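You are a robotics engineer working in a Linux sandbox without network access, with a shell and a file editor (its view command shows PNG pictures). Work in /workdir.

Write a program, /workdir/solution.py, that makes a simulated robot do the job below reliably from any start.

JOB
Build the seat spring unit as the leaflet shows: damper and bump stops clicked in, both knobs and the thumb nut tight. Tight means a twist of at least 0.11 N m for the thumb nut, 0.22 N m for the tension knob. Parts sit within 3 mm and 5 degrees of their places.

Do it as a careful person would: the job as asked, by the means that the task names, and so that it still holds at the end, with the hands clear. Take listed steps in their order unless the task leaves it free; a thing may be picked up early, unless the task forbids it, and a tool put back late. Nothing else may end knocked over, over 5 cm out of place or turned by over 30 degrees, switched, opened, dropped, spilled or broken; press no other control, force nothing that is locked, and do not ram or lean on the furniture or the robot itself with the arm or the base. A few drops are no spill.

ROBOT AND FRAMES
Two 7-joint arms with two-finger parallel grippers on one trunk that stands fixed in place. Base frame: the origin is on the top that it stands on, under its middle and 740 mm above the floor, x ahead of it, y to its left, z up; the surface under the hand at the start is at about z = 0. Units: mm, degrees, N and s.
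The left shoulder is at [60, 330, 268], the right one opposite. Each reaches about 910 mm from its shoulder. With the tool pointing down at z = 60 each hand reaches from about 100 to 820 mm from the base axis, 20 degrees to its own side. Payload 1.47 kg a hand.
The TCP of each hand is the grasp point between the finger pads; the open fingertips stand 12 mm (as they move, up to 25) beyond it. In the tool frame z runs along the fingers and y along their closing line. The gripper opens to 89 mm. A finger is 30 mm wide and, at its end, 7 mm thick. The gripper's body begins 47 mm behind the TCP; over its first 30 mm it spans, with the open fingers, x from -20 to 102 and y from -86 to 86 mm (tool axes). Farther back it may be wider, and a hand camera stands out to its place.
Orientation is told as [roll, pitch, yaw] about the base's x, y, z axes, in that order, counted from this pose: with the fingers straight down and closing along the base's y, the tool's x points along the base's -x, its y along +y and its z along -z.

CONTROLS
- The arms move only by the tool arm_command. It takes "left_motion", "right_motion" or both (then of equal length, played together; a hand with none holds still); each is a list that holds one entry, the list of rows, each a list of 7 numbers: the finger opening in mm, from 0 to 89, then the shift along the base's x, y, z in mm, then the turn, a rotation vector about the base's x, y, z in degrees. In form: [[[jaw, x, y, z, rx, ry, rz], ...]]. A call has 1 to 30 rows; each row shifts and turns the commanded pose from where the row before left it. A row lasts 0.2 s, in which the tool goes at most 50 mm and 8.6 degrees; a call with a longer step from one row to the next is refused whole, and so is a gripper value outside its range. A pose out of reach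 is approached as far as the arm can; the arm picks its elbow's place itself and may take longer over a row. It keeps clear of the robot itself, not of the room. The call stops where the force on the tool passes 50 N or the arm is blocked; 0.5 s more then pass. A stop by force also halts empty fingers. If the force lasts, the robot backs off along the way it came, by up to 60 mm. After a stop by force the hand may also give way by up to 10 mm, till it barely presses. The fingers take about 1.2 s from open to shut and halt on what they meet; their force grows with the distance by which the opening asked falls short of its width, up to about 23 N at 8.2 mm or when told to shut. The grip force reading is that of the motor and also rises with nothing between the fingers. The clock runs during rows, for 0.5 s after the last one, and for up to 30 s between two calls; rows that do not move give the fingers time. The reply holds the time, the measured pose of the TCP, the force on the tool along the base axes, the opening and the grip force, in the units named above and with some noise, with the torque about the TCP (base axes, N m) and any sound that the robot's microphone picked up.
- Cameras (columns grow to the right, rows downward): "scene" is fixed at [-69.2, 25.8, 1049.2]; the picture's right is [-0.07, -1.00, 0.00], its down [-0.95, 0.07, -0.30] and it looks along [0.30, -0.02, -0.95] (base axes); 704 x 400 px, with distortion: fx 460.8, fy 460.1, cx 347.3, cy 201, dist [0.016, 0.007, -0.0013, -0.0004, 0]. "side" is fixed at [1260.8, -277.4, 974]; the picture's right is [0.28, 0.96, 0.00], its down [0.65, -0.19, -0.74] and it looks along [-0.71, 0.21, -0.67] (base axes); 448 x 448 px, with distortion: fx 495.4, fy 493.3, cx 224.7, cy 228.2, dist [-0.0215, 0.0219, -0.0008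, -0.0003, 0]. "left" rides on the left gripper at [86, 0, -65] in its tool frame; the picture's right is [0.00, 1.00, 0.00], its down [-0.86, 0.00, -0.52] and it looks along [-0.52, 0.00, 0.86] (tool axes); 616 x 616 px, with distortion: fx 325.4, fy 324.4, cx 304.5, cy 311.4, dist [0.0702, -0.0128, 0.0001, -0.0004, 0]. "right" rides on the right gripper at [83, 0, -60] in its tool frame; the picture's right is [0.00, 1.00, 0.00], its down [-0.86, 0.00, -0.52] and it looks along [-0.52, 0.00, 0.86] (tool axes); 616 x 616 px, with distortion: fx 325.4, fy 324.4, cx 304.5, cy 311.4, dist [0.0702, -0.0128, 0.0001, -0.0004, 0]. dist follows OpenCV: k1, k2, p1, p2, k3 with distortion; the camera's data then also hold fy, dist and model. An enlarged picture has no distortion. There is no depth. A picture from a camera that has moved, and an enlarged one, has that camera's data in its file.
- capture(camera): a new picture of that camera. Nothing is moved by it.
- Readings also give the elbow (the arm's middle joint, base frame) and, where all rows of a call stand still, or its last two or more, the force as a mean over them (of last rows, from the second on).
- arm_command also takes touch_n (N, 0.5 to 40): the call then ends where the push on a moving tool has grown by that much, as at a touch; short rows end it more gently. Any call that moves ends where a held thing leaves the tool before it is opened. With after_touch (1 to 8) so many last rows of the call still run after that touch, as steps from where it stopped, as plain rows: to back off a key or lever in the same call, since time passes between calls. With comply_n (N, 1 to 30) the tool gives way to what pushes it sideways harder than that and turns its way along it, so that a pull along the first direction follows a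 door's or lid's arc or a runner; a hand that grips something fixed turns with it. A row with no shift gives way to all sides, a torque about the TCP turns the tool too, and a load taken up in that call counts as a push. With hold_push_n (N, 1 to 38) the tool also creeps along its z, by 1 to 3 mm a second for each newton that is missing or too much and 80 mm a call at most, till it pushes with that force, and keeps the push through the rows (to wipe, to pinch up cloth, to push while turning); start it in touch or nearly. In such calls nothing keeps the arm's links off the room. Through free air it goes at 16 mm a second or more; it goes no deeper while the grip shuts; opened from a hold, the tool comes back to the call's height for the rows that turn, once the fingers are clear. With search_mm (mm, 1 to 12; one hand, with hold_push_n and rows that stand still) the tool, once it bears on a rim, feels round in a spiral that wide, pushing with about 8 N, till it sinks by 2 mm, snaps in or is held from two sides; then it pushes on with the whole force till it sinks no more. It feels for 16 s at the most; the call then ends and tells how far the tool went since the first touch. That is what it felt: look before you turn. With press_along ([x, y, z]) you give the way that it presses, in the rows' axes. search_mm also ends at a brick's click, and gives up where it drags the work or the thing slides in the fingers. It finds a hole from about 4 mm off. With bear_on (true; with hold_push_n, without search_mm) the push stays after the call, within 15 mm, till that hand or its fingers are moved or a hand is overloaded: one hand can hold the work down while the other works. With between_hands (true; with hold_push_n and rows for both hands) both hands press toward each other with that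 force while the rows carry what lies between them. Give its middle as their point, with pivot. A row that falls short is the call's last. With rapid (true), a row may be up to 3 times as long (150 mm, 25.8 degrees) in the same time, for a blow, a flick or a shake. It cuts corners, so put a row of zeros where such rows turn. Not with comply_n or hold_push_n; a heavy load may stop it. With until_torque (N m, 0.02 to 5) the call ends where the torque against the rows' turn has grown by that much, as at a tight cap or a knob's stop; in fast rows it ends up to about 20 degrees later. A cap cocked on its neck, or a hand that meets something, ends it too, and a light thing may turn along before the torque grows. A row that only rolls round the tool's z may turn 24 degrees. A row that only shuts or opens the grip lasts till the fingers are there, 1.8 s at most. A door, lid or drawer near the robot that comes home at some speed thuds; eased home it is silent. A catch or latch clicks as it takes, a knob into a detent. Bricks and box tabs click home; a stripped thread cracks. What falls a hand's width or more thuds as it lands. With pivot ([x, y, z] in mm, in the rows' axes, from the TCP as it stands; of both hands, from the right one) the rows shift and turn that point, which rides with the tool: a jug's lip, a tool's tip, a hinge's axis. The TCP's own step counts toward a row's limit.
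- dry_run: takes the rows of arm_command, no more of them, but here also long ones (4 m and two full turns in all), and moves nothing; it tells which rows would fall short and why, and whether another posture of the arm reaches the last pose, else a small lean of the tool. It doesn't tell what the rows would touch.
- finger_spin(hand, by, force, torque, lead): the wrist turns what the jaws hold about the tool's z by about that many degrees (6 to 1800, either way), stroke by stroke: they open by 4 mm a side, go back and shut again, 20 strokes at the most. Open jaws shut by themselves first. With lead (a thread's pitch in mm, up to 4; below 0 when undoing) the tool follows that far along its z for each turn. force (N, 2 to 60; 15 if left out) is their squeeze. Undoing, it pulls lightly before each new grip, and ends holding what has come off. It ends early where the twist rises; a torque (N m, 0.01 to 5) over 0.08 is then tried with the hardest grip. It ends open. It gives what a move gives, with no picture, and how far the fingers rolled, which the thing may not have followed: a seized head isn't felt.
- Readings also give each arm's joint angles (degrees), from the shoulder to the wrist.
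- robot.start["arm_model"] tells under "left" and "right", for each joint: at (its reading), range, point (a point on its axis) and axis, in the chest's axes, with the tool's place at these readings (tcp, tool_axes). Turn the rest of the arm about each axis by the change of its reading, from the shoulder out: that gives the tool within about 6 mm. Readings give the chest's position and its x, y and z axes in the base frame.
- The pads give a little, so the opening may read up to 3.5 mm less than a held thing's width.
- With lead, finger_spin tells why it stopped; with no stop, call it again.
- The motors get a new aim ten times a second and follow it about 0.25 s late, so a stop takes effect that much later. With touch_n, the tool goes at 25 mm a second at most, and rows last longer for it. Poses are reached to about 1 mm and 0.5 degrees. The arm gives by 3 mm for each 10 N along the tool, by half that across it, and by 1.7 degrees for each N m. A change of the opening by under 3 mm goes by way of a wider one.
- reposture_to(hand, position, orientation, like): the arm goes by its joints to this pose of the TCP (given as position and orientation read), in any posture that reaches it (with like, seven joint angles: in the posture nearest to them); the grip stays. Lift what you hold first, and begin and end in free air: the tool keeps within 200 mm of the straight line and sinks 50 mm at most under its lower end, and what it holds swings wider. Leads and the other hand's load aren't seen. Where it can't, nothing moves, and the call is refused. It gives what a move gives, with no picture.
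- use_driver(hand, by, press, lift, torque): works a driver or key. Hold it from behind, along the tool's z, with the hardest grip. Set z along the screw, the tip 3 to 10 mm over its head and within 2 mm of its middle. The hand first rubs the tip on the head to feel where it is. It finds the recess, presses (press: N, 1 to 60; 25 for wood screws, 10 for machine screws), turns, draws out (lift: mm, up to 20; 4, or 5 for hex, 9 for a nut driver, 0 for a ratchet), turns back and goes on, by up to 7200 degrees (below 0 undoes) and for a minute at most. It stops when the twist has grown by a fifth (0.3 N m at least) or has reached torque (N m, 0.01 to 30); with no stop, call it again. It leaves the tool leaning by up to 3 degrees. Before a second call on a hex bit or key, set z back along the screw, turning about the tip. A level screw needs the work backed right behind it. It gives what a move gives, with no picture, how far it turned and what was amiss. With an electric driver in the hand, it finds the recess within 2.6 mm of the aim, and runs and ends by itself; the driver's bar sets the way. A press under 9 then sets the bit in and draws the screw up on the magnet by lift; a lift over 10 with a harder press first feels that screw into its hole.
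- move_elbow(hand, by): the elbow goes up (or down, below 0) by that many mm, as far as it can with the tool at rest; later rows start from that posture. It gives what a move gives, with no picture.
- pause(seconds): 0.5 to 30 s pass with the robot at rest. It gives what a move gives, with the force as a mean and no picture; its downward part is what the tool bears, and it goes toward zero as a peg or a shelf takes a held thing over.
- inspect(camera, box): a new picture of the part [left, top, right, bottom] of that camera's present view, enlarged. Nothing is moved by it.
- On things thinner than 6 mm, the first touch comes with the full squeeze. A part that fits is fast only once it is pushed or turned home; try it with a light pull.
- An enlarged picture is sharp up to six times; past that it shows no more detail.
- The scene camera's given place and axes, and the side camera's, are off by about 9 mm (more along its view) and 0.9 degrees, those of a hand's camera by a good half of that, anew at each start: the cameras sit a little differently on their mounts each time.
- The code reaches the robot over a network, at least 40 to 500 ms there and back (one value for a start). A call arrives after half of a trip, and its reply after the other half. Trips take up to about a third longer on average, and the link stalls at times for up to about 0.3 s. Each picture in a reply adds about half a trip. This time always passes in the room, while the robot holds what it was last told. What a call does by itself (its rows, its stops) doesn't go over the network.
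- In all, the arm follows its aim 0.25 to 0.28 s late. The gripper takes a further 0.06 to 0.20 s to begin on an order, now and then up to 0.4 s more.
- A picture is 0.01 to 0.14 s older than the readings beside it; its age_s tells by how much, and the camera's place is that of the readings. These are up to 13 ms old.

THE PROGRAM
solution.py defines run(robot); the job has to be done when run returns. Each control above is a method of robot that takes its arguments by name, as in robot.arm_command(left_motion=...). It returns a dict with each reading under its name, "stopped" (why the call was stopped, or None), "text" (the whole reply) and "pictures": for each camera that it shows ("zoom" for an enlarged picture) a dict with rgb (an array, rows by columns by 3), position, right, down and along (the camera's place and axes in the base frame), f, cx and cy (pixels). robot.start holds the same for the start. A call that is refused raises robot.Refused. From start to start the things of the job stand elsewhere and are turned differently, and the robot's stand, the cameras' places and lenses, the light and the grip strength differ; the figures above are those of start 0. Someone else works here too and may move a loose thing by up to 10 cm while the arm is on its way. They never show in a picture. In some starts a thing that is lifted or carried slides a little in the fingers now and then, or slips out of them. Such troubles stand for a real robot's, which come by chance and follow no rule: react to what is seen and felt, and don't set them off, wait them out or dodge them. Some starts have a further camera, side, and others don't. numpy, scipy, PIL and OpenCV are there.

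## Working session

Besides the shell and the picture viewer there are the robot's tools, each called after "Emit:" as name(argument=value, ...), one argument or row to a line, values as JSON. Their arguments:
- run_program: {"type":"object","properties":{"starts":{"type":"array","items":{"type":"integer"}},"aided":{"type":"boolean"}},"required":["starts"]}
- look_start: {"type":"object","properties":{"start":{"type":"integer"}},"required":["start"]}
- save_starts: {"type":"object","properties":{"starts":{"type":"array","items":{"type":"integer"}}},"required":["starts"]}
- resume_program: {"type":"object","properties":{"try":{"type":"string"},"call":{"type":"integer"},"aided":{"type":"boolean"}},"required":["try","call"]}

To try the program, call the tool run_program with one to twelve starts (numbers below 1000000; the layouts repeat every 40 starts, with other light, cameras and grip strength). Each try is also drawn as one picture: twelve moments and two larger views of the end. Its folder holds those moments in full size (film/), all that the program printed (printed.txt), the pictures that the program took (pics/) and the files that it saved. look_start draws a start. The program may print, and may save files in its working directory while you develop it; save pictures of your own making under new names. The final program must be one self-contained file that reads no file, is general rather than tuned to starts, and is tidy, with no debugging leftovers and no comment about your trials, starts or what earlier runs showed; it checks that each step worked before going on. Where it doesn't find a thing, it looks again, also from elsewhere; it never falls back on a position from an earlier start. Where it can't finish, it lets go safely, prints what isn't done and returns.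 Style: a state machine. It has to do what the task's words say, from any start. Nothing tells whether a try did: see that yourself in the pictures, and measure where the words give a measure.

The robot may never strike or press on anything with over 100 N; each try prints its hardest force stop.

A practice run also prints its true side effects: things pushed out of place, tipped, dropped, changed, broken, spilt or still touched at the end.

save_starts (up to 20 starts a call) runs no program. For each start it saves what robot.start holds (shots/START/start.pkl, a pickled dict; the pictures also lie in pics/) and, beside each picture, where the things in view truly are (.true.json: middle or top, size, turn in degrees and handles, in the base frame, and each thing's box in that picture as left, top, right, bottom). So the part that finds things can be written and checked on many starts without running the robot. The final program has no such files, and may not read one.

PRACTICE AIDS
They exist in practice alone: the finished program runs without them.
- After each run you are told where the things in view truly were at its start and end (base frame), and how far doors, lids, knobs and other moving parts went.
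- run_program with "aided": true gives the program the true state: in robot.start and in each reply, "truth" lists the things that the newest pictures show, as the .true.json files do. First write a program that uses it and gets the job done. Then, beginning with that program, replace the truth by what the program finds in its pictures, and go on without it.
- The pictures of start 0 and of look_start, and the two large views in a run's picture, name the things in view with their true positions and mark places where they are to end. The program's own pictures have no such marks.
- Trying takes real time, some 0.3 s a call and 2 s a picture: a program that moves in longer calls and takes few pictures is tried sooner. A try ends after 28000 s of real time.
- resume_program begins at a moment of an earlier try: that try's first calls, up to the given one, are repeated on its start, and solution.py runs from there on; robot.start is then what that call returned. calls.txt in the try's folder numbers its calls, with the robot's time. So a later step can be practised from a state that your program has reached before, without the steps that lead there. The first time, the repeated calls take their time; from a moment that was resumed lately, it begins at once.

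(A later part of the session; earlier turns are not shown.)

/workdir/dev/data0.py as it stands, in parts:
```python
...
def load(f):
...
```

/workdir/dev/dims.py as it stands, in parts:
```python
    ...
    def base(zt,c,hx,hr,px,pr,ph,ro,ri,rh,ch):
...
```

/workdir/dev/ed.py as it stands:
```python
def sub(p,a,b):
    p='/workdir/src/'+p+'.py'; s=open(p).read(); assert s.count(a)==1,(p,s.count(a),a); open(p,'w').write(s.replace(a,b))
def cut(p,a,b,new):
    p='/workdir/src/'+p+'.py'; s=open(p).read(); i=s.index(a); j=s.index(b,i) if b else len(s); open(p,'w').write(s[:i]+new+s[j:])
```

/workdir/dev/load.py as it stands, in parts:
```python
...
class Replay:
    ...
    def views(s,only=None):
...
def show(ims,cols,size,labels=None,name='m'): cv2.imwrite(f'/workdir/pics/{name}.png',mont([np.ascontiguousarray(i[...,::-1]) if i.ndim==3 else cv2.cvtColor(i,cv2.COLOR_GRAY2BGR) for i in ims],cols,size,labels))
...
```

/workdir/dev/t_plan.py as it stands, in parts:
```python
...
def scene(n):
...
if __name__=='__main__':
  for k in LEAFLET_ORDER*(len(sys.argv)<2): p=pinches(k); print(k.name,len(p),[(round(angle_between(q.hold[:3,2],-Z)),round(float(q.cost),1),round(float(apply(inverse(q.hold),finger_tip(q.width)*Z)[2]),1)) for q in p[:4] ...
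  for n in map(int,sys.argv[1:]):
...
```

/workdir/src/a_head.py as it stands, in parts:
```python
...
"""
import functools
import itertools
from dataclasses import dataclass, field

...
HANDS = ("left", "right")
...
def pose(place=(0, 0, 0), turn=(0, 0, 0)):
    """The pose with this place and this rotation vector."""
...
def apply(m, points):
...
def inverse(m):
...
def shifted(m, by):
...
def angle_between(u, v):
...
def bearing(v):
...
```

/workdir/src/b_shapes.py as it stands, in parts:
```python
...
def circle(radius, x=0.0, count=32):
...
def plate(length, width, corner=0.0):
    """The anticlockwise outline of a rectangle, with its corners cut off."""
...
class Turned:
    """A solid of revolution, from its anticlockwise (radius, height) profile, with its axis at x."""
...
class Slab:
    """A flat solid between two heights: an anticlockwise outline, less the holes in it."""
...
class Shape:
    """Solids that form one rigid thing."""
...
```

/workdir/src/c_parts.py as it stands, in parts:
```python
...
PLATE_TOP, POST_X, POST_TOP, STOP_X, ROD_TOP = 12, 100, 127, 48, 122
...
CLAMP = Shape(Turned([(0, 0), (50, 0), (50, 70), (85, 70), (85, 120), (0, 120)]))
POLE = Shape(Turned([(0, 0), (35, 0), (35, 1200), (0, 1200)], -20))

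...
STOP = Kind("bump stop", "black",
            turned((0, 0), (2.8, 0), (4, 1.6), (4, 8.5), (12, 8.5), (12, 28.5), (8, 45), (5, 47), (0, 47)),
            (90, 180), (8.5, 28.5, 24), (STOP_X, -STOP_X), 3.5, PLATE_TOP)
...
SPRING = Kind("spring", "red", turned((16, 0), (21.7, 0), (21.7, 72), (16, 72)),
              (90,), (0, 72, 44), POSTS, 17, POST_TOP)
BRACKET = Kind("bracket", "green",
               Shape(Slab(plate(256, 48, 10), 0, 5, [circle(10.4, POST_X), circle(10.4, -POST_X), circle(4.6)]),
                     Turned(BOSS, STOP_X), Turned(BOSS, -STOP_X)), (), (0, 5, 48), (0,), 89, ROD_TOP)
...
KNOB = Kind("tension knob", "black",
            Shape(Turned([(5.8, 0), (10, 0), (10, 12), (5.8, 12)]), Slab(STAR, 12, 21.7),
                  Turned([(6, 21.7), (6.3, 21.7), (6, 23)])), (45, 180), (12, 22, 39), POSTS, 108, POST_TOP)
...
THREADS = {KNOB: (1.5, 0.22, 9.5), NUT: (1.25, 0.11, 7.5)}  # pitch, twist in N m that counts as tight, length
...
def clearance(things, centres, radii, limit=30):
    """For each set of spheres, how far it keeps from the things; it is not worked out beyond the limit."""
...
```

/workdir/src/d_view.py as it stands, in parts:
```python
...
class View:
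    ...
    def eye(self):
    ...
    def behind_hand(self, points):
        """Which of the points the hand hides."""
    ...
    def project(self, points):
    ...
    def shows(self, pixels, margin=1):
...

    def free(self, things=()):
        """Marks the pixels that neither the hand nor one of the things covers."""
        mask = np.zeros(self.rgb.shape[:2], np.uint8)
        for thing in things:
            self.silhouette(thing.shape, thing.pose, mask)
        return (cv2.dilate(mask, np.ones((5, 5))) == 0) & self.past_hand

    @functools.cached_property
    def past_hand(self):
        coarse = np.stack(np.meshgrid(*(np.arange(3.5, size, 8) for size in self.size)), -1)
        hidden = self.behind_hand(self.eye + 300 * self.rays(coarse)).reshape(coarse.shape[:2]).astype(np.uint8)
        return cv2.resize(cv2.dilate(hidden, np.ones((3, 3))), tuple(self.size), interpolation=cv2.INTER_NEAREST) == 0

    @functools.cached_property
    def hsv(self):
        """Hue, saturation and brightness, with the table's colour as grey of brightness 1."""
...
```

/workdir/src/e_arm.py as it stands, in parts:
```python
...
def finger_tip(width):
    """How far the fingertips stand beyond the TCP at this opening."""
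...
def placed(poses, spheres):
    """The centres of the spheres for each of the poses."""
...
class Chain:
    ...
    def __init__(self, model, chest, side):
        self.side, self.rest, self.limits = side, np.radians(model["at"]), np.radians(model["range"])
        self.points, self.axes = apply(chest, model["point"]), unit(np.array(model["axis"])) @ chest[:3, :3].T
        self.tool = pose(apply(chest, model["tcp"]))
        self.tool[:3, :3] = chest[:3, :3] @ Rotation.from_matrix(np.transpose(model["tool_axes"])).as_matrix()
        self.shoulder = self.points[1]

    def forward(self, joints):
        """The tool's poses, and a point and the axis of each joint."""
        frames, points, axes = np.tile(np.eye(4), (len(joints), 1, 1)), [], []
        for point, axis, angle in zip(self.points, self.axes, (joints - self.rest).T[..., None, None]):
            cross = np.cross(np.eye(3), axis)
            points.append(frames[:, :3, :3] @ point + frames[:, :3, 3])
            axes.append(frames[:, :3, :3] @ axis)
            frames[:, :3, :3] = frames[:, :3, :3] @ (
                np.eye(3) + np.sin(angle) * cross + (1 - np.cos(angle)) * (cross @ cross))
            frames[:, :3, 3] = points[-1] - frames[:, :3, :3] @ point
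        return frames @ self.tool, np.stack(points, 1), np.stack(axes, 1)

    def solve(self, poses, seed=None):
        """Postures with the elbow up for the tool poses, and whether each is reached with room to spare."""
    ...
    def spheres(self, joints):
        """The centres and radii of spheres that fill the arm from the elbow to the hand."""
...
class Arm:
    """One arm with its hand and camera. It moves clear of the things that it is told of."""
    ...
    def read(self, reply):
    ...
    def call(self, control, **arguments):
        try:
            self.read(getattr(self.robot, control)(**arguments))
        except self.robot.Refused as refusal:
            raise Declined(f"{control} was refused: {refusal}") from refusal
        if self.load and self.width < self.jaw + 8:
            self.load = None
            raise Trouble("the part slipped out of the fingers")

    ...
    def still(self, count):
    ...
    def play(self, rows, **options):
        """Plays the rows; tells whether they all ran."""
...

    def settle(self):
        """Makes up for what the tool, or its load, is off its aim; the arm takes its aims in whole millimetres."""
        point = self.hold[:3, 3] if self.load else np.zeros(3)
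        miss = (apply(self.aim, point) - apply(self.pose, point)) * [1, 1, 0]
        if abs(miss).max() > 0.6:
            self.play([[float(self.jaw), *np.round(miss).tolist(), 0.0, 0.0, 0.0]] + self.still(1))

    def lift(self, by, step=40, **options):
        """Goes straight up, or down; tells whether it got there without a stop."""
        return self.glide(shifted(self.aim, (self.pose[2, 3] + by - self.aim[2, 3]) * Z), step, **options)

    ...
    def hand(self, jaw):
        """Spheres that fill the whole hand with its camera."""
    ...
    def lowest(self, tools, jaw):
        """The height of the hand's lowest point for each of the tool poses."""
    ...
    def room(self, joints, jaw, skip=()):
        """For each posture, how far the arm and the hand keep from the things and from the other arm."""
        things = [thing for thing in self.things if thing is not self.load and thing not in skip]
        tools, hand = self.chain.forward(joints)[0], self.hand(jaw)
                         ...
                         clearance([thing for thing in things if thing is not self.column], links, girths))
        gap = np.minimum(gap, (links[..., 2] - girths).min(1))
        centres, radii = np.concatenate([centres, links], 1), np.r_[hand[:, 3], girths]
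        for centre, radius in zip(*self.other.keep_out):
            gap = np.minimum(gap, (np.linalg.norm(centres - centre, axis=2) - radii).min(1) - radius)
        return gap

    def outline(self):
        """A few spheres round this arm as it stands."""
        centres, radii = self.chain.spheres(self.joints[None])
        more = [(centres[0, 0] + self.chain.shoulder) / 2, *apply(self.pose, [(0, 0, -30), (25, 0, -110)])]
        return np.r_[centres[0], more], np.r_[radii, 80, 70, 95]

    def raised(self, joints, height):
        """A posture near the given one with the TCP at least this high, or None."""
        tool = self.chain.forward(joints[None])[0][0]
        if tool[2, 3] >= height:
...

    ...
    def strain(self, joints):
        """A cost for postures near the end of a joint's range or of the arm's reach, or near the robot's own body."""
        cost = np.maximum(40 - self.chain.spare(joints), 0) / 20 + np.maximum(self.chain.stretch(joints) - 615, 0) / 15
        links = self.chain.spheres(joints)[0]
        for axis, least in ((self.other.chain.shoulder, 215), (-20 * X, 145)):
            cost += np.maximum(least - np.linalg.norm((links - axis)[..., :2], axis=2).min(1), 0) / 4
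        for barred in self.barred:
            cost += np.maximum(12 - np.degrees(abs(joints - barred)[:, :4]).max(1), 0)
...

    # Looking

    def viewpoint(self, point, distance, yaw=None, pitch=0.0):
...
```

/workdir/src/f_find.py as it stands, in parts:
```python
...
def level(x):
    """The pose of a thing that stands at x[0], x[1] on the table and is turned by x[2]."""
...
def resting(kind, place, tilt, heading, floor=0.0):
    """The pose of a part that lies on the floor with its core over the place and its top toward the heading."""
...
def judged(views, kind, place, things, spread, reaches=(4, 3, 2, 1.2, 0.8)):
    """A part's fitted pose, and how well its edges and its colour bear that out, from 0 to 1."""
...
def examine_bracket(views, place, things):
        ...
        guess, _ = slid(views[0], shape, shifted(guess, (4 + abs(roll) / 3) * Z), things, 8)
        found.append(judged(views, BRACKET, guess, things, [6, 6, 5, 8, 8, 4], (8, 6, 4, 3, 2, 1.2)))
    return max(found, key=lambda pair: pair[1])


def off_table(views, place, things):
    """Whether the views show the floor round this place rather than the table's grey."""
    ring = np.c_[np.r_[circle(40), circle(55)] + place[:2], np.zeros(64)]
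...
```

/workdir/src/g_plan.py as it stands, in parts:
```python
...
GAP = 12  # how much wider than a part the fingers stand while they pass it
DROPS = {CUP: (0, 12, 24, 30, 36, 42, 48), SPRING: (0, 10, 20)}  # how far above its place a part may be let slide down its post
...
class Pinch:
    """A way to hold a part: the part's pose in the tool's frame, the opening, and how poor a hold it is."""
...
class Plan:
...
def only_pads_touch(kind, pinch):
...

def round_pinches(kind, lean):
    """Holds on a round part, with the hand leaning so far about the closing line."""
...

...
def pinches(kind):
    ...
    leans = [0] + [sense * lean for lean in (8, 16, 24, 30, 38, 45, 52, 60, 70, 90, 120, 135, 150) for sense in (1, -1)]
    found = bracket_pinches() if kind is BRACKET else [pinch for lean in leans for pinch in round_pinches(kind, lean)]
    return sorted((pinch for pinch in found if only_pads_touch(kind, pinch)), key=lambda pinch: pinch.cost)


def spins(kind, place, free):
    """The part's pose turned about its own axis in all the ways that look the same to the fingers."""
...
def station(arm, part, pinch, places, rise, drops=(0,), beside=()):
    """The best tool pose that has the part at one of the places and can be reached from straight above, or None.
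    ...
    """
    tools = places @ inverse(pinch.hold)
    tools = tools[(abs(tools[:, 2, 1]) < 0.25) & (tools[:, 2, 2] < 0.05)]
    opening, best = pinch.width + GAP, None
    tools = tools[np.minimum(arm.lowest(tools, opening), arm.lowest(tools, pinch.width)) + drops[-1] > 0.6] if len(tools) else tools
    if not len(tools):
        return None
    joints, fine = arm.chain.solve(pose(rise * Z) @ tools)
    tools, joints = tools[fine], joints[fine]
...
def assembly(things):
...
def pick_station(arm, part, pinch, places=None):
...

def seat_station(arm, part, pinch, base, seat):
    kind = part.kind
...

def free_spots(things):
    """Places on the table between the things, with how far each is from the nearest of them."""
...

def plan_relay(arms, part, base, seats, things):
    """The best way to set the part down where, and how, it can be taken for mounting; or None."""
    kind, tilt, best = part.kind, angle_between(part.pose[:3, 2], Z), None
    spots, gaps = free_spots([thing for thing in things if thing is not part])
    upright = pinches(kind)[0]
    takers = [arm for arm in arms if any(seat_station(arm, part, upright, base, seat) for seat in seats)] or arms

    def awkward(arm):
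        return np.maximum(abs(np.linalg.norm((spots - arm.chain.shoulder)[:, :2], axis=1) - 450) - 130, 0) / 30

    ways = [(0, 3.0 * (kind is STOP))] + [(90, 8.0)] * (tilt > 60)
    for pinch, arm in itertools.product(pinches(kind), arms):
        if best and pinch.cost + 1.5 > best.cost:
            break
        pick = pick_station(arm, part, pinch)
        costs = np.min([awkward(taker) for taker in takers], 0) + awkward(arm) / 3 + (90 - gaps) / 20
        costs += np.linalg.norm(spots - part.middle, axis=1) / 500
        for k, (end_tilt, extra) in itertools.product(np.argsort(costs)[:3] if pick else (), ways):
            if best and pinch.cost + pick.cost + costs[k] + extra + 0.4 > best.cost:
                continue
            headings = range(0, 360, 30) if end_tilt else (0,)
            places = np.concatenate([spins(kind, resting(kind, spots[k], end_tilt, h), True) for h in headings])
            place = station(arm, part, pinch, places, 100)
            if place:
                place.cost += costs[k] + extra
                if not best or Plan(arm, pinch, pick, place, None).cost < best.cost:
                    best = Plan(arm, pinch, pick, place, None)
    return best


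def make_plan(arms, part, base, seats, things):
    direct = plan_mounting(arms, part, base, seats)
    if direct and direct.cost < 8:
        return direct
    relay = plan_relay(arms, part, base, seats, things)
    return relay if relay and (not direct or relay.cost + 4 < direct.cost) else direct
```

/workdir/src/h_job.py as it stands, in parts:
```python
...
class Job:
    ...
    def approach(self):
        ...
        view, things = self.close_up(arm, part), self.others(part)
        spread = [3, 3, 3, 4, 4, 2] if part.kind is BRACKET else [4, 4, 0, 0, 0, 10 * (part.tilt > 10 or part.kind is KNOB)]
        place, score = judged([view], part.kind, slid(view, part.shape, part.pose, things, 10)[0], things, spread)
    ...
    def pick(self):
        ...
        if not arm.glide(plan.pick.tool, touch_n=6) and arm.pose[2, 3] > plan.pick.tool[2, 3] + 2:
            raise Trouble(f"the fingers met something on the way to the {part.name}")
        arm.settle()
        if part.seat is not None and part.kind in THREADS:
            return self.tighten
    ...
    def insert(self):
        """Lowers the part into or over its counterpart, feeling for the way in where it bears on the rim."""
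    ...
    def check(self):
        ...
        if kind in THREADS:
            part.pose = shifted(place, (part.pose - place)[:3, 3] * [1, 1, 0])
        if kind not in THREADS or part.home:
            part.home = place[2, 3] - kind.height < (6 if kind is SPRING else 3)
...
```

```bash
cd /workdir; cat > dev/t_ref.py <<'E'
exec(open('/workdir/dev/load.py').read())
rows=[]
for d in sorted(glob.glob('/workdir/runs/0*')):
    if not os.path.exists(d+'/log.pkl') or int(d.split('/')[-1][:3])<int(sys.argv[1]): continue
    R=Replay(d); log=R.log; last=log[0][2]; arms={h:Arm(R,h,[]) for h in HANDS}
    def gaps(h,q,w):
        a=arms[h]; o=arms['left' if h=='right' else 'right']; q=np.radians(q)[None]
        T=a.chain.forward(q)[0]; hand=a.hand(w); C=placed(T,hand)[0]; L,G=a.chain.spheres(q); L=L[0]
        f=lambda P,r,ax: round((np.linalg.norm((P-ax)[:,:2],axis=1)-r).min())
        return f(C,hand[:,3],o.chain.shoulder),f(L,G,o.chain.shoulder),f(C,hand[:,3],-20*X),f(L,G,-20*X),f(C,hand[:,3],a.chain.shoulder)
    for i,(n,k,r) in enumerate(log):
        if n=='reposture_to' and 'like' in k:
            h=k['hand']; w=last[h+'_width']
            rows.append((d[-11:],i,'REF' if 'refused' in r else 'STOP' if r['stopped'] else 'ok',gaps(h,last[h+'_joint angles'],w),gaps(h,r.get(h+'_joint angles',k['like']),w),np.round(k['position'])))
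        if n=='arm_command' and 'near' in str(r.get('stopped')):
            h='left' if 'left_motion' in k else 'right'; rows.append((d[-11:],i,'ROWSTOP',gaps(h,last[h+'_joint angles'],w),gaps(h,r[h+'_joint angles'],w),np.round(r[h+'_position'])))
        if 'left_position' in r: last=r
print(len(rows),'hand-other link-other hand-pole link-pole hand-own')
for r in rows:
    if r[2]!='ok' or min(r[4][:2])<140 or min(r[4][2:4])<90 or r[4][4]<110: print(*r)
E
python dev/t_ref.py 7 | awk '!s[$3 $9 $10 $11 $12]++' | cut -c1-170 | sort -k3,3 | head -70; python dev/log.py 012_start30 203 209 | cut -c1-200
```

```text
010_start13 181 REF (558, 529, 479, 256, 449) (91, 119, 229, 91, 508) [169. 242. 157.]
010_start13 189 REF (198, 209, 269, 141, 477) (99, 114, 250, 90, 508) [170. 243. 157.]
010_start13 197 REF (198, 209, 269, 141, 477) (98, 113, 250, 90, 508) [170. 243. 157.]
010_start24 208 REF (469, 461, 453, 237, 497) (91, 115, 319, 91, 575) [228. 301. 107.]
011_start13 104 REF (152, 188, 309, 126, 559) (108, 118, 298, 93, 560) [ 226. -293.  170.]
011_start13 96 REF (495, 495, 367, 253, 334) (104, 112, 327, 93, 601) [ 207. -326.  118.]
011_start24 312 REF (121, 114, 369, 96, 632) (92, 118, 320, 92, 576) [229. 302. 106.]
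011_start24 322 REF (114, 113, 370, 95, 634) (100, 136, 264, 97, 514) [215. 224. 430.]
011_start30 223 REF (126, 140, 155, 64, 409) (126, 140, 155, 61, 409) [135. 148. 170.]
011_start30 225 REF (127, 141, 154, 62, 407) (127, 141, 154, 61, 407) [134. 146. 170.]
011_start30 227 REF (126, 141, 154, 62, 408) (126, 141, 154, 61, 408) [134. 147. 170.]
011_start30 49 REF (521, 503, 505, 255, 513) (132, 136, 240, 100, 468) [ 201. -206.  300.]
012_start13 102 REF (785, 588, 651, 308, 507) (109, 164, 314, 109, 568) [ 215. -313.  170.]
012_start13 112 REF (125, 190, 303, 147, 564) (233, 234, 322, 148, 517) [ 328. -211.  271.]
012_start13 120 REF (128, 194, 305, 148, 563) (128, 190, 305, 124, 563) [ 241. -293.  230.]
012_start24 198 REF (471, 462, 456, 237, 505) (91, 109, 335, 93, 595) [229. 306. 105.]
012_start24 214 REF (162, 165, 289, 118, 534) (103, 174, 245, 106, 486) [222. 265. 230.]
012_start24 224 REF (117, 159, 312, 112, 578) (92, 126, 301, 94, 558) [228. 298. 107.]
012_start24 234 REF (134, 163, 319, 115, 566) (117, 158, 302, 109, 575) [230. 304. 164.]
/010_start8 73 STOP (707, 582, 513, 264, 331) (707, 582, 513, 264, 331) [ 451. -327.  170.]
009_start24 87 STOP (340, 351, 281, 198, 372) (334, 342, 335, 197, 442) [380.  98. 177.]
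010_start13 167 STOP (660, 580, 502, 279, 382) (660, 584, 503, 276, 383) [518. 294. 230.]
012_start13 108 STOP (112, 178, 294, 145, 563) (115, 180, 296, 145, 563) [ 328. -211.  271.]
012_start13 110 STOP (115, 180, 296, 145, 563) (125, 190, 303, 147, 564) [ 328. -211.  271.]
012_start13 117 STOP (125, 190, 303, 147, 564) (129, 194, 306, 148, 563) [ 346. -240.  271.]
012_start13 119 STOP (128, 194, 305, 148, 563) (128, 194, 305, 148, 563) [ 346. -240.  271.]
1463 hand-other link-other hand-pole link-pole hand-own
/010_start8 217 ok (536, 521, 412, 259, 365) (185, 198, 142, 87, 361) [151.  98. 158.]
/010_start8 224 ok (189, 199, 146, 88, 366) (189, 199, 146, 89, 366) [154.  98. 230.]
/010_start8 53 ok (490, 523, 273, 264, 194) (342, 388, 66, 99, 163) [  86. -109.  273.]
/011_start8 161 ok (186, 197, 140, 84, 364) (186, 196, 140, 84, 365) [147.  98. 230.]
/012_start8 180 ok (309, 305, 351, 180, 498) (185, 197, 141, 86, 361) [151.  98. 158.]
/012_start8 187 ok (185, 194, 141, 84, 366) (186, 195, 141, 84, 366) [148. 100. 230.]
010_start13 45 ok (515, 533, 302, 272, 224) (307, 365, 80, 110, 191) [119. -84. 276.]
010_start13 56 ok (715, 543, 448, 204, 167) (475, 539, 251, 263, 109) [ 229. -236.  276.]
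010_start24 55 ok (487, 519, 270, 265, 194) (342, 387, 64, 96, 164) [  82. -109.  275.]
011_start13 48 ok (233, 267, 149, 118, 316) (391, 450, 149, 166, 109) [ 118. -169.  274.]
011_start24 309 ok (162, 164, 289, 114, 535) (114, 115, 369, 96, 633) [248. 338. 159.]
011_start24 320 ok (161, 164, 289, 115, 534) (114, 113, 370, 95, 634) [248. 338. 159.]
011_start30 216 ok (528, 508, 430, 254, 400) (125, 143, 155, 67, 404) [137. 145. 108.]
011_start30 72 ok (843, 614, 659, 317, 432) (650, 554, 373, 219, 105) [185. 394. 235.]
012_start24 220 ok (162, 164, 289, 117, 534) (131, 161, 318, 114, 566) [242. 279. 182.]
012_start24 221 ok (131, 161, 318, 114, 566) (117, 159, 302, 112, 574) [230. 304. 164.]
012_start24 233 ok (162, 166, 290, 115, 535) (134, 163, 319, 115, 566) [243. 279. 182.]
012_start30 199 ok (509, 529, 462, 257, 438) (138, 164, 146, 93, 406) [151. 145. 111.]
012_start30 43 ok (720, 580, 523, 250, 331) (650, 525, 372, 195, 97) [202. 394. 269.]
203 arm_command r  2r jaw0 [0. 0. 0. 0. 0. 0.] -> t395 [150.2 145.2  30.9] [-0.3  4.4 -1.4] w48.0 F[ 0.9 -0.3  0.8]
204 arm_command r  4r jaw0 [ 0.   0.  80.5  0.   0.   0. ] -> t396 [150.4 144.7 110. ] [-0.3  4.3 -1.5] w48.0 F[ 0.4 -0.5 -4.6]
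205 reposture_to r  -> t398 [150.6 144.4 169.6] [-0.3  4.3 -1.4] w48.0 F[-0.2 -0.6 -3.9]
206 reposture_to r  -> t400 [380.  134.8 169.9] [ -0.3   8.  -89.8] w48.0 F[ 0.3  0.5 -5.7]
207 reposture_to r  -> t401 [380.  134.8 162.2] [  0.    7.9 -90.1] w48.0 F[ 0.2  0.6 -5.5]
208 capture r 
209 capture r 
```

```bash
cd /workdir
cat > /tmp/e.py <<'E'
exec(open('/workdir/dev/ed.py').read())
# keep-outs
sub('c_parts','POLE = Shape(Turned([(0, 0), (35, 0), (35, 1200), (0, 1200)], -20))','POLE = Shape(Turned([(0, 0), (35, 0), (35, 1200), (0, 1200)], -20))')
cut('e_arm','    def outline(self):','    def raised(','''    def outline(self):
        """A few spheres round this arm as it stands, with the margin that the robot keeps from itself."""
        centres, radii = self.chain.spheres(self.joints[None])
        more = [(centres[0, 0] + self.chain.shoulder) / 2, *apply(self.pose, [(0, 0, -30), (25, 0, -110)])]
        foot = self.chain.shoulder - np.outer((0, 60, 120), Z)
        return np.r_[centres[0], more, foot], np.r_[radii, 80, 70, 95, 100, 100, 100] + 25

''')
sub('e_arm','''        gap = np.minimum(gap, (links[..., 2] - girths).min(1))
''','''        gap = np.minimum(gap, (links[..., 2] - girths).min(1))
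        gap = np.minimum(gap, (np.linalg.norm(links[..., :2] - POLE.middle[:2], axis=2) - girths).min(1) - 68)
''')
cut('e_arm','        links = self.chain.spheres(joints)[0]\n        for axis','        for barred','''        links, girths = self.chain.spheres(joints)
        hand = self.hand(0)[-16:]
        centres = np.concatenate([links, placed(self.chain.forward(joints)[0], hand)], 1)
        for axis, least in ((self.other.chain.shoulder, 160), (POLE.middle, 85)):
            gaps = np.linalg.norm((centres - axis)[..., :2], axis=2) - np.r_[girths, hand[:, 3]]
            cost += np.maximum(least - gaps.min(1), 0) / 5
''')
sub('e_arm','if self.load and self.width < self.jaw + 8:','if self.load and (self.width < 8 or "left the tool" in str(self.stopped)):')
cut('e_arm','    def settle(self):','    def lift(','''    def settle(self, axes=(1, 1, 0)):
        """Makes up for what the tool, or its load, is off its aim; the arm takes its aims in whole millimetres."""
        point = self.hold[:3, 3] if self.load else np.zeros(3)
        for _ in range(2):
            miss = (apply(self.aim, point) - apply(self.pose, point)) * axes
            if abs(miss).max() > 0.7:
                self.play([[float(self.jaw), *np.round(miss).tolist(), 0.0, 0.0, 0.0]] + self.still(2))

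''')
sub('h_job','''on the way to the {part.name}")
        arm.settle()''','''on the way to the {part.name}")
        arm.aim = arm.aim if arm.stopped else plan.pick.tool
        arm.settle((1, 1, 1))''')
# bracket holds
cut('g_plan','def round_pinches(','@functools.cache','''def round_pinches(band, lean, floor):
    """Holds on a round band with the hand leaning so far about the closing line; the fingers end above the floor."""
    low, high, width = band
    tip, found = finger_tip(width), []
    for depth, aside in itertools.product((2, 4, 6, 8, 10, 13, 16), (0, 6, -6, 11, -11) if lean else (0,)):
        middle = high - 2 if abs(lean) < 40 else low + 2 if abs(lean) > 140 else (low + high) / 2
        tool = pose(middle * Z, (180 + lean) * Y) @ pose([aside, 0, depth - tip])
        line = apply(inverse(tool), np.arange(low + 0.25, high, 0.5)[:, None] * Z)
        line = line[(abs(line[:, 0]) < 14) & (line[:, 2] < tip - 1.5)]
        if len(line) >= 10 and (abs(lean) > 40 or apply(tool, tip * Z)[2] > floor):
            bite = tip - line[:, 2].min()
            cost = min(abs(lean), 60) / 12 + max(14 - len(line) / 2, 0) / 5 + max(8 - bite, 0) / 4 + abs(aside) / 16
            found.append(Pinch(inverse(tool), width, cost))
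    return found


def bracket_pinches():
    """Holds across the bracket with the hand leaning along it, and holds on a boss with the hand leaning across it."""
    found = []
    for along, lean, bite in itertools.product((0, 8, -8, 16, -16, 24, -24), (0, 5, -5, 10, -10), (8, 4.9)):
        depth = bite - 2.5 - 15 * np.sin(np.radians(abs(lean)))
        tool = pose([along, 0, 2.5], (180 + lean) * Y) @ pose((depth - finger_tip(48)) * Z)
        found.append(Pinch(inverse(tool), 48, abs(along) / 8 + abs(lean) / 4 + (8 - bite) / 4))
    for lean, turn in itertools.product((0, 8, -8, 16, -16, 24, -24, 30, -30, 38, -38, 45, -45), (90, 65, 115)):
        for pinch in round_pinches((5, 24, 17.6), lean, 5):
            for boss in (STOP_X, -STOP_X):
                hold = pinch.hold @ inverse(pose(boss * X, turn * Z))
                found.append(Pinch(hold, pinch.width, 3.5 + 1.5 * pinch.cost + abs(turn - 90) / 15))
    return found


''')
sub('g_plan','''    found = bracket_pinches() if kind is BRACKET else [pinch for lean in leans for pinch in round_pinches(kind, lean)]
''','''    floor = kind.band[0] - 3 * (kind in THREADS)
    found = bracket_pinches() if kind is BRACKET else [pinch for lean in leans for pinch in round_pinches(kind.band, lean, floor)]
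''')
sub('g_plan','drops[-1] > 0.6]','drops[-1] > 0]')
sub('f_find','''        found.append(judged(views, BRACKET, guess, things, [6, 6, 5, 8, 8, 4], (8, 6, 4, 3, 2, 1.2)))
    return max(found, key=lambda pair: pair[1])
''','''        found.append(judged(views, BRACKET, guess, things, [6, 6, 5, 8, 8, 4], (8, 6, 4, 3, 2, 1.2)))
    place, score = max(found, key=lambda pair: pair[1])
    if apply(place, shape.corners[::2])[:, 2].max() < 4:
        return judged(views, BRACKET, level([*place[:2, 3], bearing(place[:, 0])]), things, [3, 3, 0, 0, 0, 2])
    return place, score
''')
sub('h_job','''spread = [3, 3, 3, 4, 4, 2] if part.kind is BRACKET else [4, 4, 0, 0, 0, 10 * (part.tilt > 10 or part.kind is KNOB)]''',
'''spread = [4, 4, 0, 0, 0, 10 * (part.tilt > 10 or part.kind in (KNOB, BRACKET))]
        if part.kind is BRACKET and part.pose[2, 3] > 1:
            spread = [3, 3, 2, 3, 3, 2]''')
sub('h_job','''            part.pose = shifted(place, (part.pose - place)[:3, 3] * [1, 1, 0])
''','''            part.pose = shifted(place, (part.pose - place)[:3, 3] * [1, 1, abs(place - part.pose)[2, 3] < 5])
''')
E
python /tmp/e.py; export OMP_NUM_THREADS=1; python dev/t_plan.py | cut -c1-150; python -m cProfile -s cumtime dev/t_plan.py 13 | head -30 | cut -c1-150
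```

```text
damper 762 [(0, 1.1, 42.0), (8, 1.4, 40.1), (8, 1.4, 40.1), (0, 1.6, 44.0)]
bump stop 807 [(0, 0.0, 10.5), (0, 0.1, 13.5), (8, 0.7, 10.7), (8, 0.7, 10.7)]
spring cup 39 [(0, 1.6, 8.0), (8, 2.2, 8.1), (8, 2.2, 8.1), (8, 2.6, 8.9)]
spring 785 [(0, 0.0, 54.0), (0, 0.1, 57.0), (8, 0.7, 54.2), (8, 0.7, 54.2)]
bracket 1162 [(0, 0.0, -3.0), (0, 0.8, 0.1), (0, 1.0, -3.0), (0, 1.0, -3.0)]
guide bush 715 [(0, 0.7, 15.0), (0, 1.1, 17.0), (8, 1.4, 15.1), (8, 1.4, 15.1)]
tension knob 361 [(0, 0.8, 10.0), (0, 1.1, 12.0), (8, 1.5, 10.1), (8, 1.5, 10.1)]
rubber buffer 666 [(0, 1.1, 1.5), (0, 1.6, 3.5), (8, 1.8, 1.6), (8, 1.8, 1.6)]
thumb nut 751 [(0, 0.7, 5.0), (8, 1.1, 2.1), (8, 1.1, 2.1), (0, 1.1, 7.0)]
13 stop r 6.1(t38) 140s
         75720149 function calls (75705443 primitive calls) in 140.223 seconds

   Ordered by: cumulative time

   ncalls  tottime  percall  cumtime  percall filename:lineno(function)
    391/1    0.039    0.000  140.267  140.267 {built-in method builtins.exec}
        1    0.001    0.001  140.267  140.267 t_plan.py:1(<module>)
       14    0.000    0.000  139.603    9.972 <string>:212(make_plan)
       14    0.012    0.001  139.603    9.972 <string>:144(plan_mounting)
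     1932    0.298    0.000  129.861    0.067 <string>:94(station)
     1445    0.046    0.000   86.487    0.060 <string>:129(pick_station)
     3150    8.419    0.003   61.642    0.020 <string>:59(solve)
     4635    0.151    0.000   59.898    0.013 <string>:112(<genexpr>)
     3090    3.263    0.001   59.737    0.019 <string>:192(room)
      487    0.009    0.000   44.651    0.092 <string>:138(seat_station)
    26843    8.305    0.000   43.912    0.002 <string>:96(clearance)
    67945   16.191    0.000   43.872    0.001 <string>:47(forward)
   529591    7.513    0.000   25.205    0.000 numeric.py:1556(cross)
    36882    1.703    0.000   23.056    0.001 <string>:117(distance)
  1199225   21.074    0.000   21.074    0.000 {method 'reduce' of 'numpy.ufunc' objects}
    64114   12.075    0.000   17.522    0.000 <string>:4(polygon_distance)
  1588773    4.257    0.000   15.833    0.000 numeric.py:1482(moveaxis)
    38365    0.676    0.000   11.055    0.000 <string>:47(distance)
  3241686    6.288    0.000    9.911    0.000 numeric.py:1420(normalize_axis_tuple)
   296737    0.139    0.000    9.405    0.000 _methods.py:66(_all)
   188773    0.125    0.000    9.303    0.000 {method 'all' of 'numpy.ndarray' objects}
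     9588    0.334    0.000    8.901    0.001 <string>:84(distance)
   113527    1.746    0.000    8.542    0.000 _linalg.py:2623(norm)
        9    0.001    0.000    8.452    0.939 <string>:76(pinches)
```

```bash
cd /workdir; cat > /tmp/e.py <<'E'
exec(open('/workdir/dev/ed.py').read())
sub('a_head','import functools\n','import functools\nimport heapq\n')
sub('e_arm','''        self.shoulder = self.points[1]
''','''        self.shoulder, self.crosses = self.points[1], np.cross(np.eye(3), self.axes[:, None])
''')
cut('e_arm','        for point, axis, angle in zip(self.points','            points.append(','''        angles = (joints - self.rest).T[..., None, None]
        for point, axis, cross, angle in zip(self.points, self.axes, self.crosses, angles):
''')
cut('g_plan','@functools.cache','def spins(','''@functools.cache
def families(kind):
    """The holds on this kind of part, best first, in groups that have the hand turned in the same way."""
    leans = [0] + [sense * lean for lean in (8, 16, 24, 30, 38, 45, 52, 60, 70, 90, 120, 135, 150) for sense in (1, -1)]
    floor = kind.band[0] - 3 * (kind in THREADS)
    found = bracket_pinches() if kind is BRACKET else [p for lean in leans for p in round_pinches(kind.band, lean, floor)]
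    groups = {}
    for pinch in sorted(found, key=lambda pinch: pinch.cost):
        group = groups.setdefault((pinch.width, *np.round(pinch.hold[:3, :3], 2).flat), [])
        if all(np.linalg.norm(pinch.hold - other.hold) > 2.9 for other in group) and only_pads_touch(kind, pinch):
            group.append(pinch)
    return [group for group in groups.values() if group]


def promising(arms, kind, *targets):
    """Gives (least cost, hold, arm), cheapest first, for holds with which an arm gets to one pose of each target."""
    queue = [(group[0].cost, n, group, arm) for n, (group, arm) in enumerate(itertools.product(families(kind), arms))]
    heapq.heapify(queue)
    serial = itertools.count(len(queue))
    while queue:
        cost, _, entry, arm = heapq.heappop(queue)
        if isinstance(entry, Pinch):
            yield cost, entry, arm
            continue
        extra = 0.3 * arm.parked
        for places in targets:
            tools = upright_tools(places, entry[0]) if extra < np.inf else ()
            extra += arm.ease(pose(20 * Z) @ tools) if len(tools) else np.inf
        for pinch in entry if extra < np.inf else ():
            heapq.heappush(queue, (pinch.cost + extra, next(serial), pinch, arm))


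def upright_tools(places, pinch):
    """Those tool poses for the part at the places in which the fingers close level and do not point up."""
    tools = places @ inverse(pinch.hold)
    return tools[(abs(tools[:, 2, 1]) < 0.25) & (tools[:, 2, 2] < 0.05)]


''')
cut('g_plan','    tools = places @ inverse(pinch.hold)\n    tools = tools[(abs','    joints, fine = arm.chain.solve(pose(rise','''    tools, opening, best = upright_tools(places, pinch), pinch.width + GAP, None
    hand, highest = arm.hand(opening), pose(drops[-1] * Z) @ tools
    tools = tools[(np.minimum(arm.lowest(highest, opening), arm.lowest(highest, pinch.width)) > 0)]
    if len(tools):
        things = [thing for thing in arm.things if thing is not part]
        tools = tools[clearance(things, placed(pose(drops[-1] * Z) @ tools, hand), hand[:, 3], 1) > 0.8]
    if not len(tools):
        return None
''')
sub('e_arm','''    # Looking
''','''    def ease(self, tools):
        """The least strain with which the arm gets to one of the tool poses."""
        joints, fine = self.chain.solve(tools)
        return self.strain(joints)[fine].min(initial=np.inf)

    # Looking
''')
cut('g_plan','def seat_station(','def free_spots(','''def on_seat(kind, base, seat):
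    return spins(kind, base.pose @ pose([seat, 0, kind.height]), True)


def seat_station(arm, part, pinch, base, seat):
    kind = part.kind
    return station(arm, part, pinch, on_seat(kind, base, seat), POST_TOP + 12 - kind.height, DROPS.get(kind, (0,)),
                   assembly(arm.things))


def cheaper(*plans):
    return min((plan for plan in plans if plan), key=lambda plan: plan.cost, default=None)


def plan_mounting(arms, part, base, seats, limit):
    """The best way to take the part straight to one of the seats, if it may cost less than the limit; or None."""
    kind, best = part.kind, None
    targets = spins(kind, part.pose, False), np.concatenate([on_seat(kind, base, seat) for seat in seats])
    for least, pinch, arm in promising(arms, kind, *targets):
        if least + 1 >= (min(best.cost, limit) if best else limit):
            break
        pick = pick_station(arm, part, pinch)
        for seat in seats if pick else ():
            place = seat_station(arm, part, pinch, base, seat)
            best = cheaper(best, place and Plan(arm, pinch, pick, place, seat))
    return best


def plan_regrip(arms, part):
    """The best way to take hold again of a part that is on its post or in its hole, or None."""
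    best = None
    for least, pinch, arm in promising(arms, part.kind, spins(part.kind, part.pose, False)):
        if best and least + 1 >= best.cost:
            break
        if part.kind not in THREADS or np.linalg.norm(pinch.hold[:2, 2:]) < 0.01:
            pick = pick_station(arm, part, pinch)
            best = cheaper(best, pick and Plan(arm, pinch, pick, pick, part.seat))
    return best


''')
cut('g_plan','def plan_relay(',None,'''def plan_relay(arms, part, base, seats, things):
    """The best way to set the part down where, and how, it can be taken for mounting; or None."""
    kind, best = part.kind, None
    spots, gaps = free_spots([thing for thing in things if thing is not part])
    plain = families(kind)[0][0]
    takers = [arm for arm in arms if any(seat_station(arm, part, plain, base, seat) for seat in seats)] or arms

    def awkward(arm):
        return np.maximum(abs(np.linalg.norm((spots - arm.chain.shoulder)[:, :2], axis=1) - 450) - 130, 0) / 30

    ways = [(0, 3.0 * (kind is STOP))] + [(90, 8.0)] * (part.tilt > 60)
    for least, pinch, arm in promising(arms, kind, spins(kind, part.pose, False)):
        costs = np.min([awkward(taker) for taker in takers], 0) + awkward(arm) / 3 + (90 - gaps) / 20
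        costs += np.linalg.norm(spots - part.middle, axis=1) / 500
        if best and least + costs.min() + 1.5 > best.cost:
            break
        pick = pick_station(arm, part, pinch)
        for k, (end_tilt, extra) in itertools.product(np.argsort(costs)[:3] if pick else (), ways):
            if best and pinch.cost + pick.cost + costs[k] + extra + 1 > best.cost:
                continue
            headings = range(0, 360, 30) if end_tilt else range(0, 180, 15) if kind is BRACKET else (0,)
            places = np.array([resting(kind, spots[k], end_tilt, heading) for heading in headings])
            if kind is BRACKET:
                others = [thing for thing in things if thing is not part]
                places = places[clearance(others, placed(places, kind.shape.spheres), np.ones(1)) > 15]
            place = len(places) and station(arm, part, pinch, np.concatenate([spins(kind, p, True) for p in places]), 100)
            if place:
                place.cost += costs[k] + extra
                best = cheaper(best, Plan(arm, pinch, pick, place, None))
    return best


def make_plan(arms, part, base, seats, things):
    """The best way to mount the part or, where that is poor, to get it to a better place first; or None."""
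    direct = plan_mounting(arms, part, base, seats, 8)
    if direct and direct.cost < 8:
        return direct
    relay = plan_relay(arms, part, base, seats, things)
    direct = plan_mounting(arms, part, base, seats, relay.cost + 4 if relay else np.inf)
    return relay if relay and (not direct or relay.cost + 4 < direct.cost) else direct
''')
E
python /tmp/e.py; sed -i 's/p=pinches(k)/p=[q for g in families(k) for q in g]/' dev/t_plan.py; export OMP_NUM_THREADS=1; python dev/t_plan.py | cut -c1-50; (python dev/t_plan.py $(seq 0 2 39) > /tmp/pl0.txt 2>&1 &); timeout 540 python dev/t_plan.py $(seq 1 2 39) > /tmp/pl1.txt 2>&1; sleep 15; cat /tmp/pl0.txt /tmp/pl1.txt | sort -n
```

```text
damper 507 [(0, 1.1, 42.0), (8, 1.4, 40.1), (8, 2.
bump stop 540 [(0, 0.0, 10.5), (0, 0.1, 13.5), (0,
spring cup 35 [(0, 1.6, 8.0), (8, 2.2, 8.1), (8, 2
spring 534 [(0, 0.0, 54.0), (0, 0.1, 57.0), (0, 0.
bracket 808 [(0, 0.0, -3.0), (0, 0.8, 0.1), (0, 1.
guide bush 486 [(0, 0.7, 15.0), (0, 1.6, 19.0), (8
tension knob 256 [(0, 0.8, 10.0), (0, 1.6, 14.0), 
rubber buffer 444 [(0, 1.1, 1.5), (8, 1.8, 1.6), (
thumb nut 506 [(0, 0.7, 5.0), (0, 1.6, 9.0), (8, 1
0 stop r 13.0(t70) > r 0.8(t0) | cup l 6.1(t38) | bracket l 9.0(t30) 16s
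1 bracket r 7.6(t8) | knob r 6.0(t38) 14s
2 cup l 5.7(t8 d42) 7s
3 bracket l 8.3(t16) 26s
4 stop NONE | cup l 6.1(t38) | bracket l 6.8(t8) 28s
5 stop r 7.1(t45) 15s
6 bush r 6.0(t24) 11s
7 cup l 6.1(t38) | spring NONE 20s
8  5s
9  8s
10 cup l 6.4(t38) | knob r 6.5(t38) 5s
11 stop r 9.6(t45) | cup l 6.3(t38) 17s
12 cup l 6.9(t38) | cup l 8.4(t45) 7s
13 stop r 6.7(t38) 15s
14 cup r 6.3(t30) | bracket l 6.8(t8) 13s
15 cup r 6.9(t30) | knob r 8.3(t16) 15s
16  7s
17 bush r 6.2(t45) | buffer r 5.7(t30) 8s
18  6s
19 cup r 6.4(t38) 6s
20 bush r 8.8(t70) 12s
21 stop r 7.0(t30) | cup l 6.1(t38) | bush r 6.2(t16) 27s
22 cup r 6.1(t16 d42) 6s
23 buffer r 6.4(t30) 30s
24 bracket l 8.1(t16) 7s
25  9s
26 cup l 6.1(t38) 7s
27  11s
28 bush r 7.4(t70) 7s
29 cup l 6.1(t38) | bracket r 5.6(t8) 8s
30  7s
31  12s
32 cup l 6.1(t38) | bracket l 8.0(t10) | bush r 5.6(t24) | nut r 5.8(t38) 14s
33 stop r 7.1(t45) | cup l 6.1(t38) 15s
34 buffer r 6.0(t24) 15s
35 stop r 7.0(t38) | cup r 6.2(t30 d30) | bush r 6.6(t45) 35s
36 bracket r 6.1(t0) | knob r 5.5(t24) 14s
37 cup r 6.2(t30 d30) | bracket l 5.6(t0) | bush r 5.8(t24) 14s
38 stop r 6.8(t24) 17s
39 cup r 6.1(t38) 15s
```

```bash
cd /workdir; python - <<'E'
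import pickle,numpy as np
T=pickle.load(open('truth_all.pkl','rb'))
for n in (4,7,12):
    print(n,[(t['name'].split()[-1],*np.round(t['centre'][:2]).astype(int).tolist()) for t in T[n]])
E
ls shots/4/pics shots/7/pics; python - <<'E'
import cv2,numpy as np
a=cv2.imread('/workdir/shots/4/pics/000_scene.png'); b=cv2.imread('/workdir/shots/7/pics/000_scene.png')
cv2.imwrite('/workdir/pics/m.png',cv2.resize(np.vstack([a,b]),None,fx=1.3,fy=1.3))
E
```

```text
4 [('base', 380, 50), ('bracket', 178, 192), ('buffer', 602, -263), ('cup', 455, 449), ('spring', 397, 235), ('bush', 140, -89), ('cup', 194, 407), ('spring', 572, 355), ('bush', 506, -348), ('damper', 473, -253), ('nut', 369, -421), ('stop', 74, -45), ('knob', 242, -331), ('stop', 333, -313), ('knob', 319, -131), ('rack', 442, -201)]
7 [('base', 600, -30), ('bracket', 677, 193), ('buffer', 130, 95), ('cup', 610, -137), ('spring', 863, -257), ('bush', 205, -153), ('cup', 802, 29), ('spring', 831, -47), ('bush', 280, 226), ('damper', 214, -75), ('nut', 332, -185), ('stop', 342, 91), ('knob', 435, 70), ('stop', 510, 164), ('knob', 395, 234), ('leaflet', 600, -289)]
12 [('base', 600, -30), ('bracket', 628, 214), ('buffer', 332, 176), ('cup', 855, 188), ('spring', 615, -134), ('bush', 325, 91), ('cup', 868, 47), ('spring', 745, 209), ('bush', 217, -214), ('damper', 248, -125), ('nut', 137, 71), ('stop', 258, 63), ('knob', 241, 134), ('stop', 150, -2), ('knob', 453, 145), ('rest', 579, 131)]
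shots/4/pics:
000_left.json
000_left.png
000_left.true.json
000_right.json
000_right.png
000_right.true.json
000_scene.json
000_scene.png
000_scene.true.json
000_side.json
000_side.png
000_side.true.json

shots/7/pics:
000_left.json
000_left.png
000_left.true.json
000_right.json
000_right.png
000_right.true.json
000_scene.json
000_scene.png
000_scene.true.json
000_side.json
000_side.png
000_side.true.json
```

View /workdir/pics/m.png

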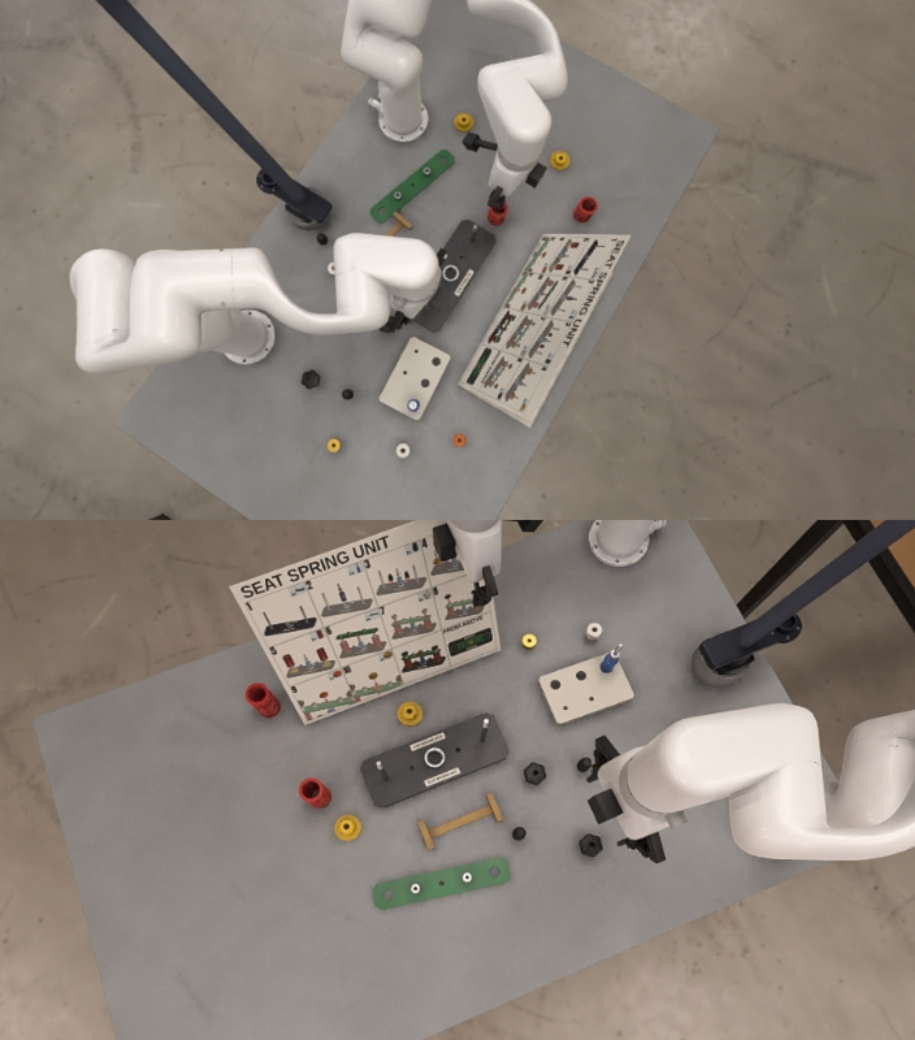

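```bash
cd /workdir; cat > /tmp/c.py <<'E'
exec(open('/workdir/dev/load.py').read())
V=[]
for r in ('011_start8','011_start13','011_start30','011_start24'):
    R=Replay(r); vs=R.views(only=range(60))
    for v in vs:
        p=v.project(np.array([[0,0,60.]]))[0]
        if v.shows(p,60) and v.focal[0]<400 and not v.behind_hand(np.array([[0,0,60.]]))[0]: V.append((np.linalg.norm(v.eye-[0,0,60]),v))
V=[v for _,v in sorted(V,key=lambda p:p[0])[:6]]
B=Shape(Slab(plate(110,56)+(-10,0),70,110),Turned([(0,0),(50,0),(50,10),(0,10)]))
ims=[]
for v in V:
    im=(255*(v.rgb/255.)**.6).astype(np.uint8); c=v.project(np.array([[0,0,60.]]))[0].astype(int)
    for z,col in((0,(255,0,0)),(100,(0,255,0))):
        for x in range(-50,101,50):
            for y in range(-50,51,50): cv2.circle(im,tuple(v.project(np.array([[x,y,z]],float))[0].astype(int)),2 if (x,y)!=(100,0) else 4,col,-1)
    lo=np.clip(c-110,0,396); ims.append(im[lo[1]:lo[1]+220,lo[0]:lo[0]+220]); print(v.eye)
show(ims,3,420)
E
python /tmp/c.py
cat > /tmp/s.py <<'E'
import sys; sys.argv=['x']; sys.path.insert(0,'/workdir/dev')
exec(open('/workdir/dev/t_plan.py').read().split("if __name__")[0])
arms,th,base=scene(7); part=[t for t in th if t.kind is SPRING and t.middle[1]<-200][0]; arm=arms[1]
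for rise in (20,40,80):
    out=[]
    for g in families(SPRING):
        if not 20<angle_between(g[0].hold[:3,2],-Z)<75: continue
        for p in g[:12:2]:
            s=station(arm,part,p,np.array([part.pose@pose(turn=a*Z) for a in range(0,360,5)]),rise)
            if s: out.append((round(s.cost+p.cost,1),round(angle_between(p.hold[:3,2],-Z)),s.tool[:3,2].round(2).tolist()))
    print(rise,sorted(out)[:4])
E
OMP_NUM_THREADS=1 python /tmp/s.py
```

```text
[491.  142.9 268.9]
[495.9 140.1 275.9]
20 []
40 []
80 []
```

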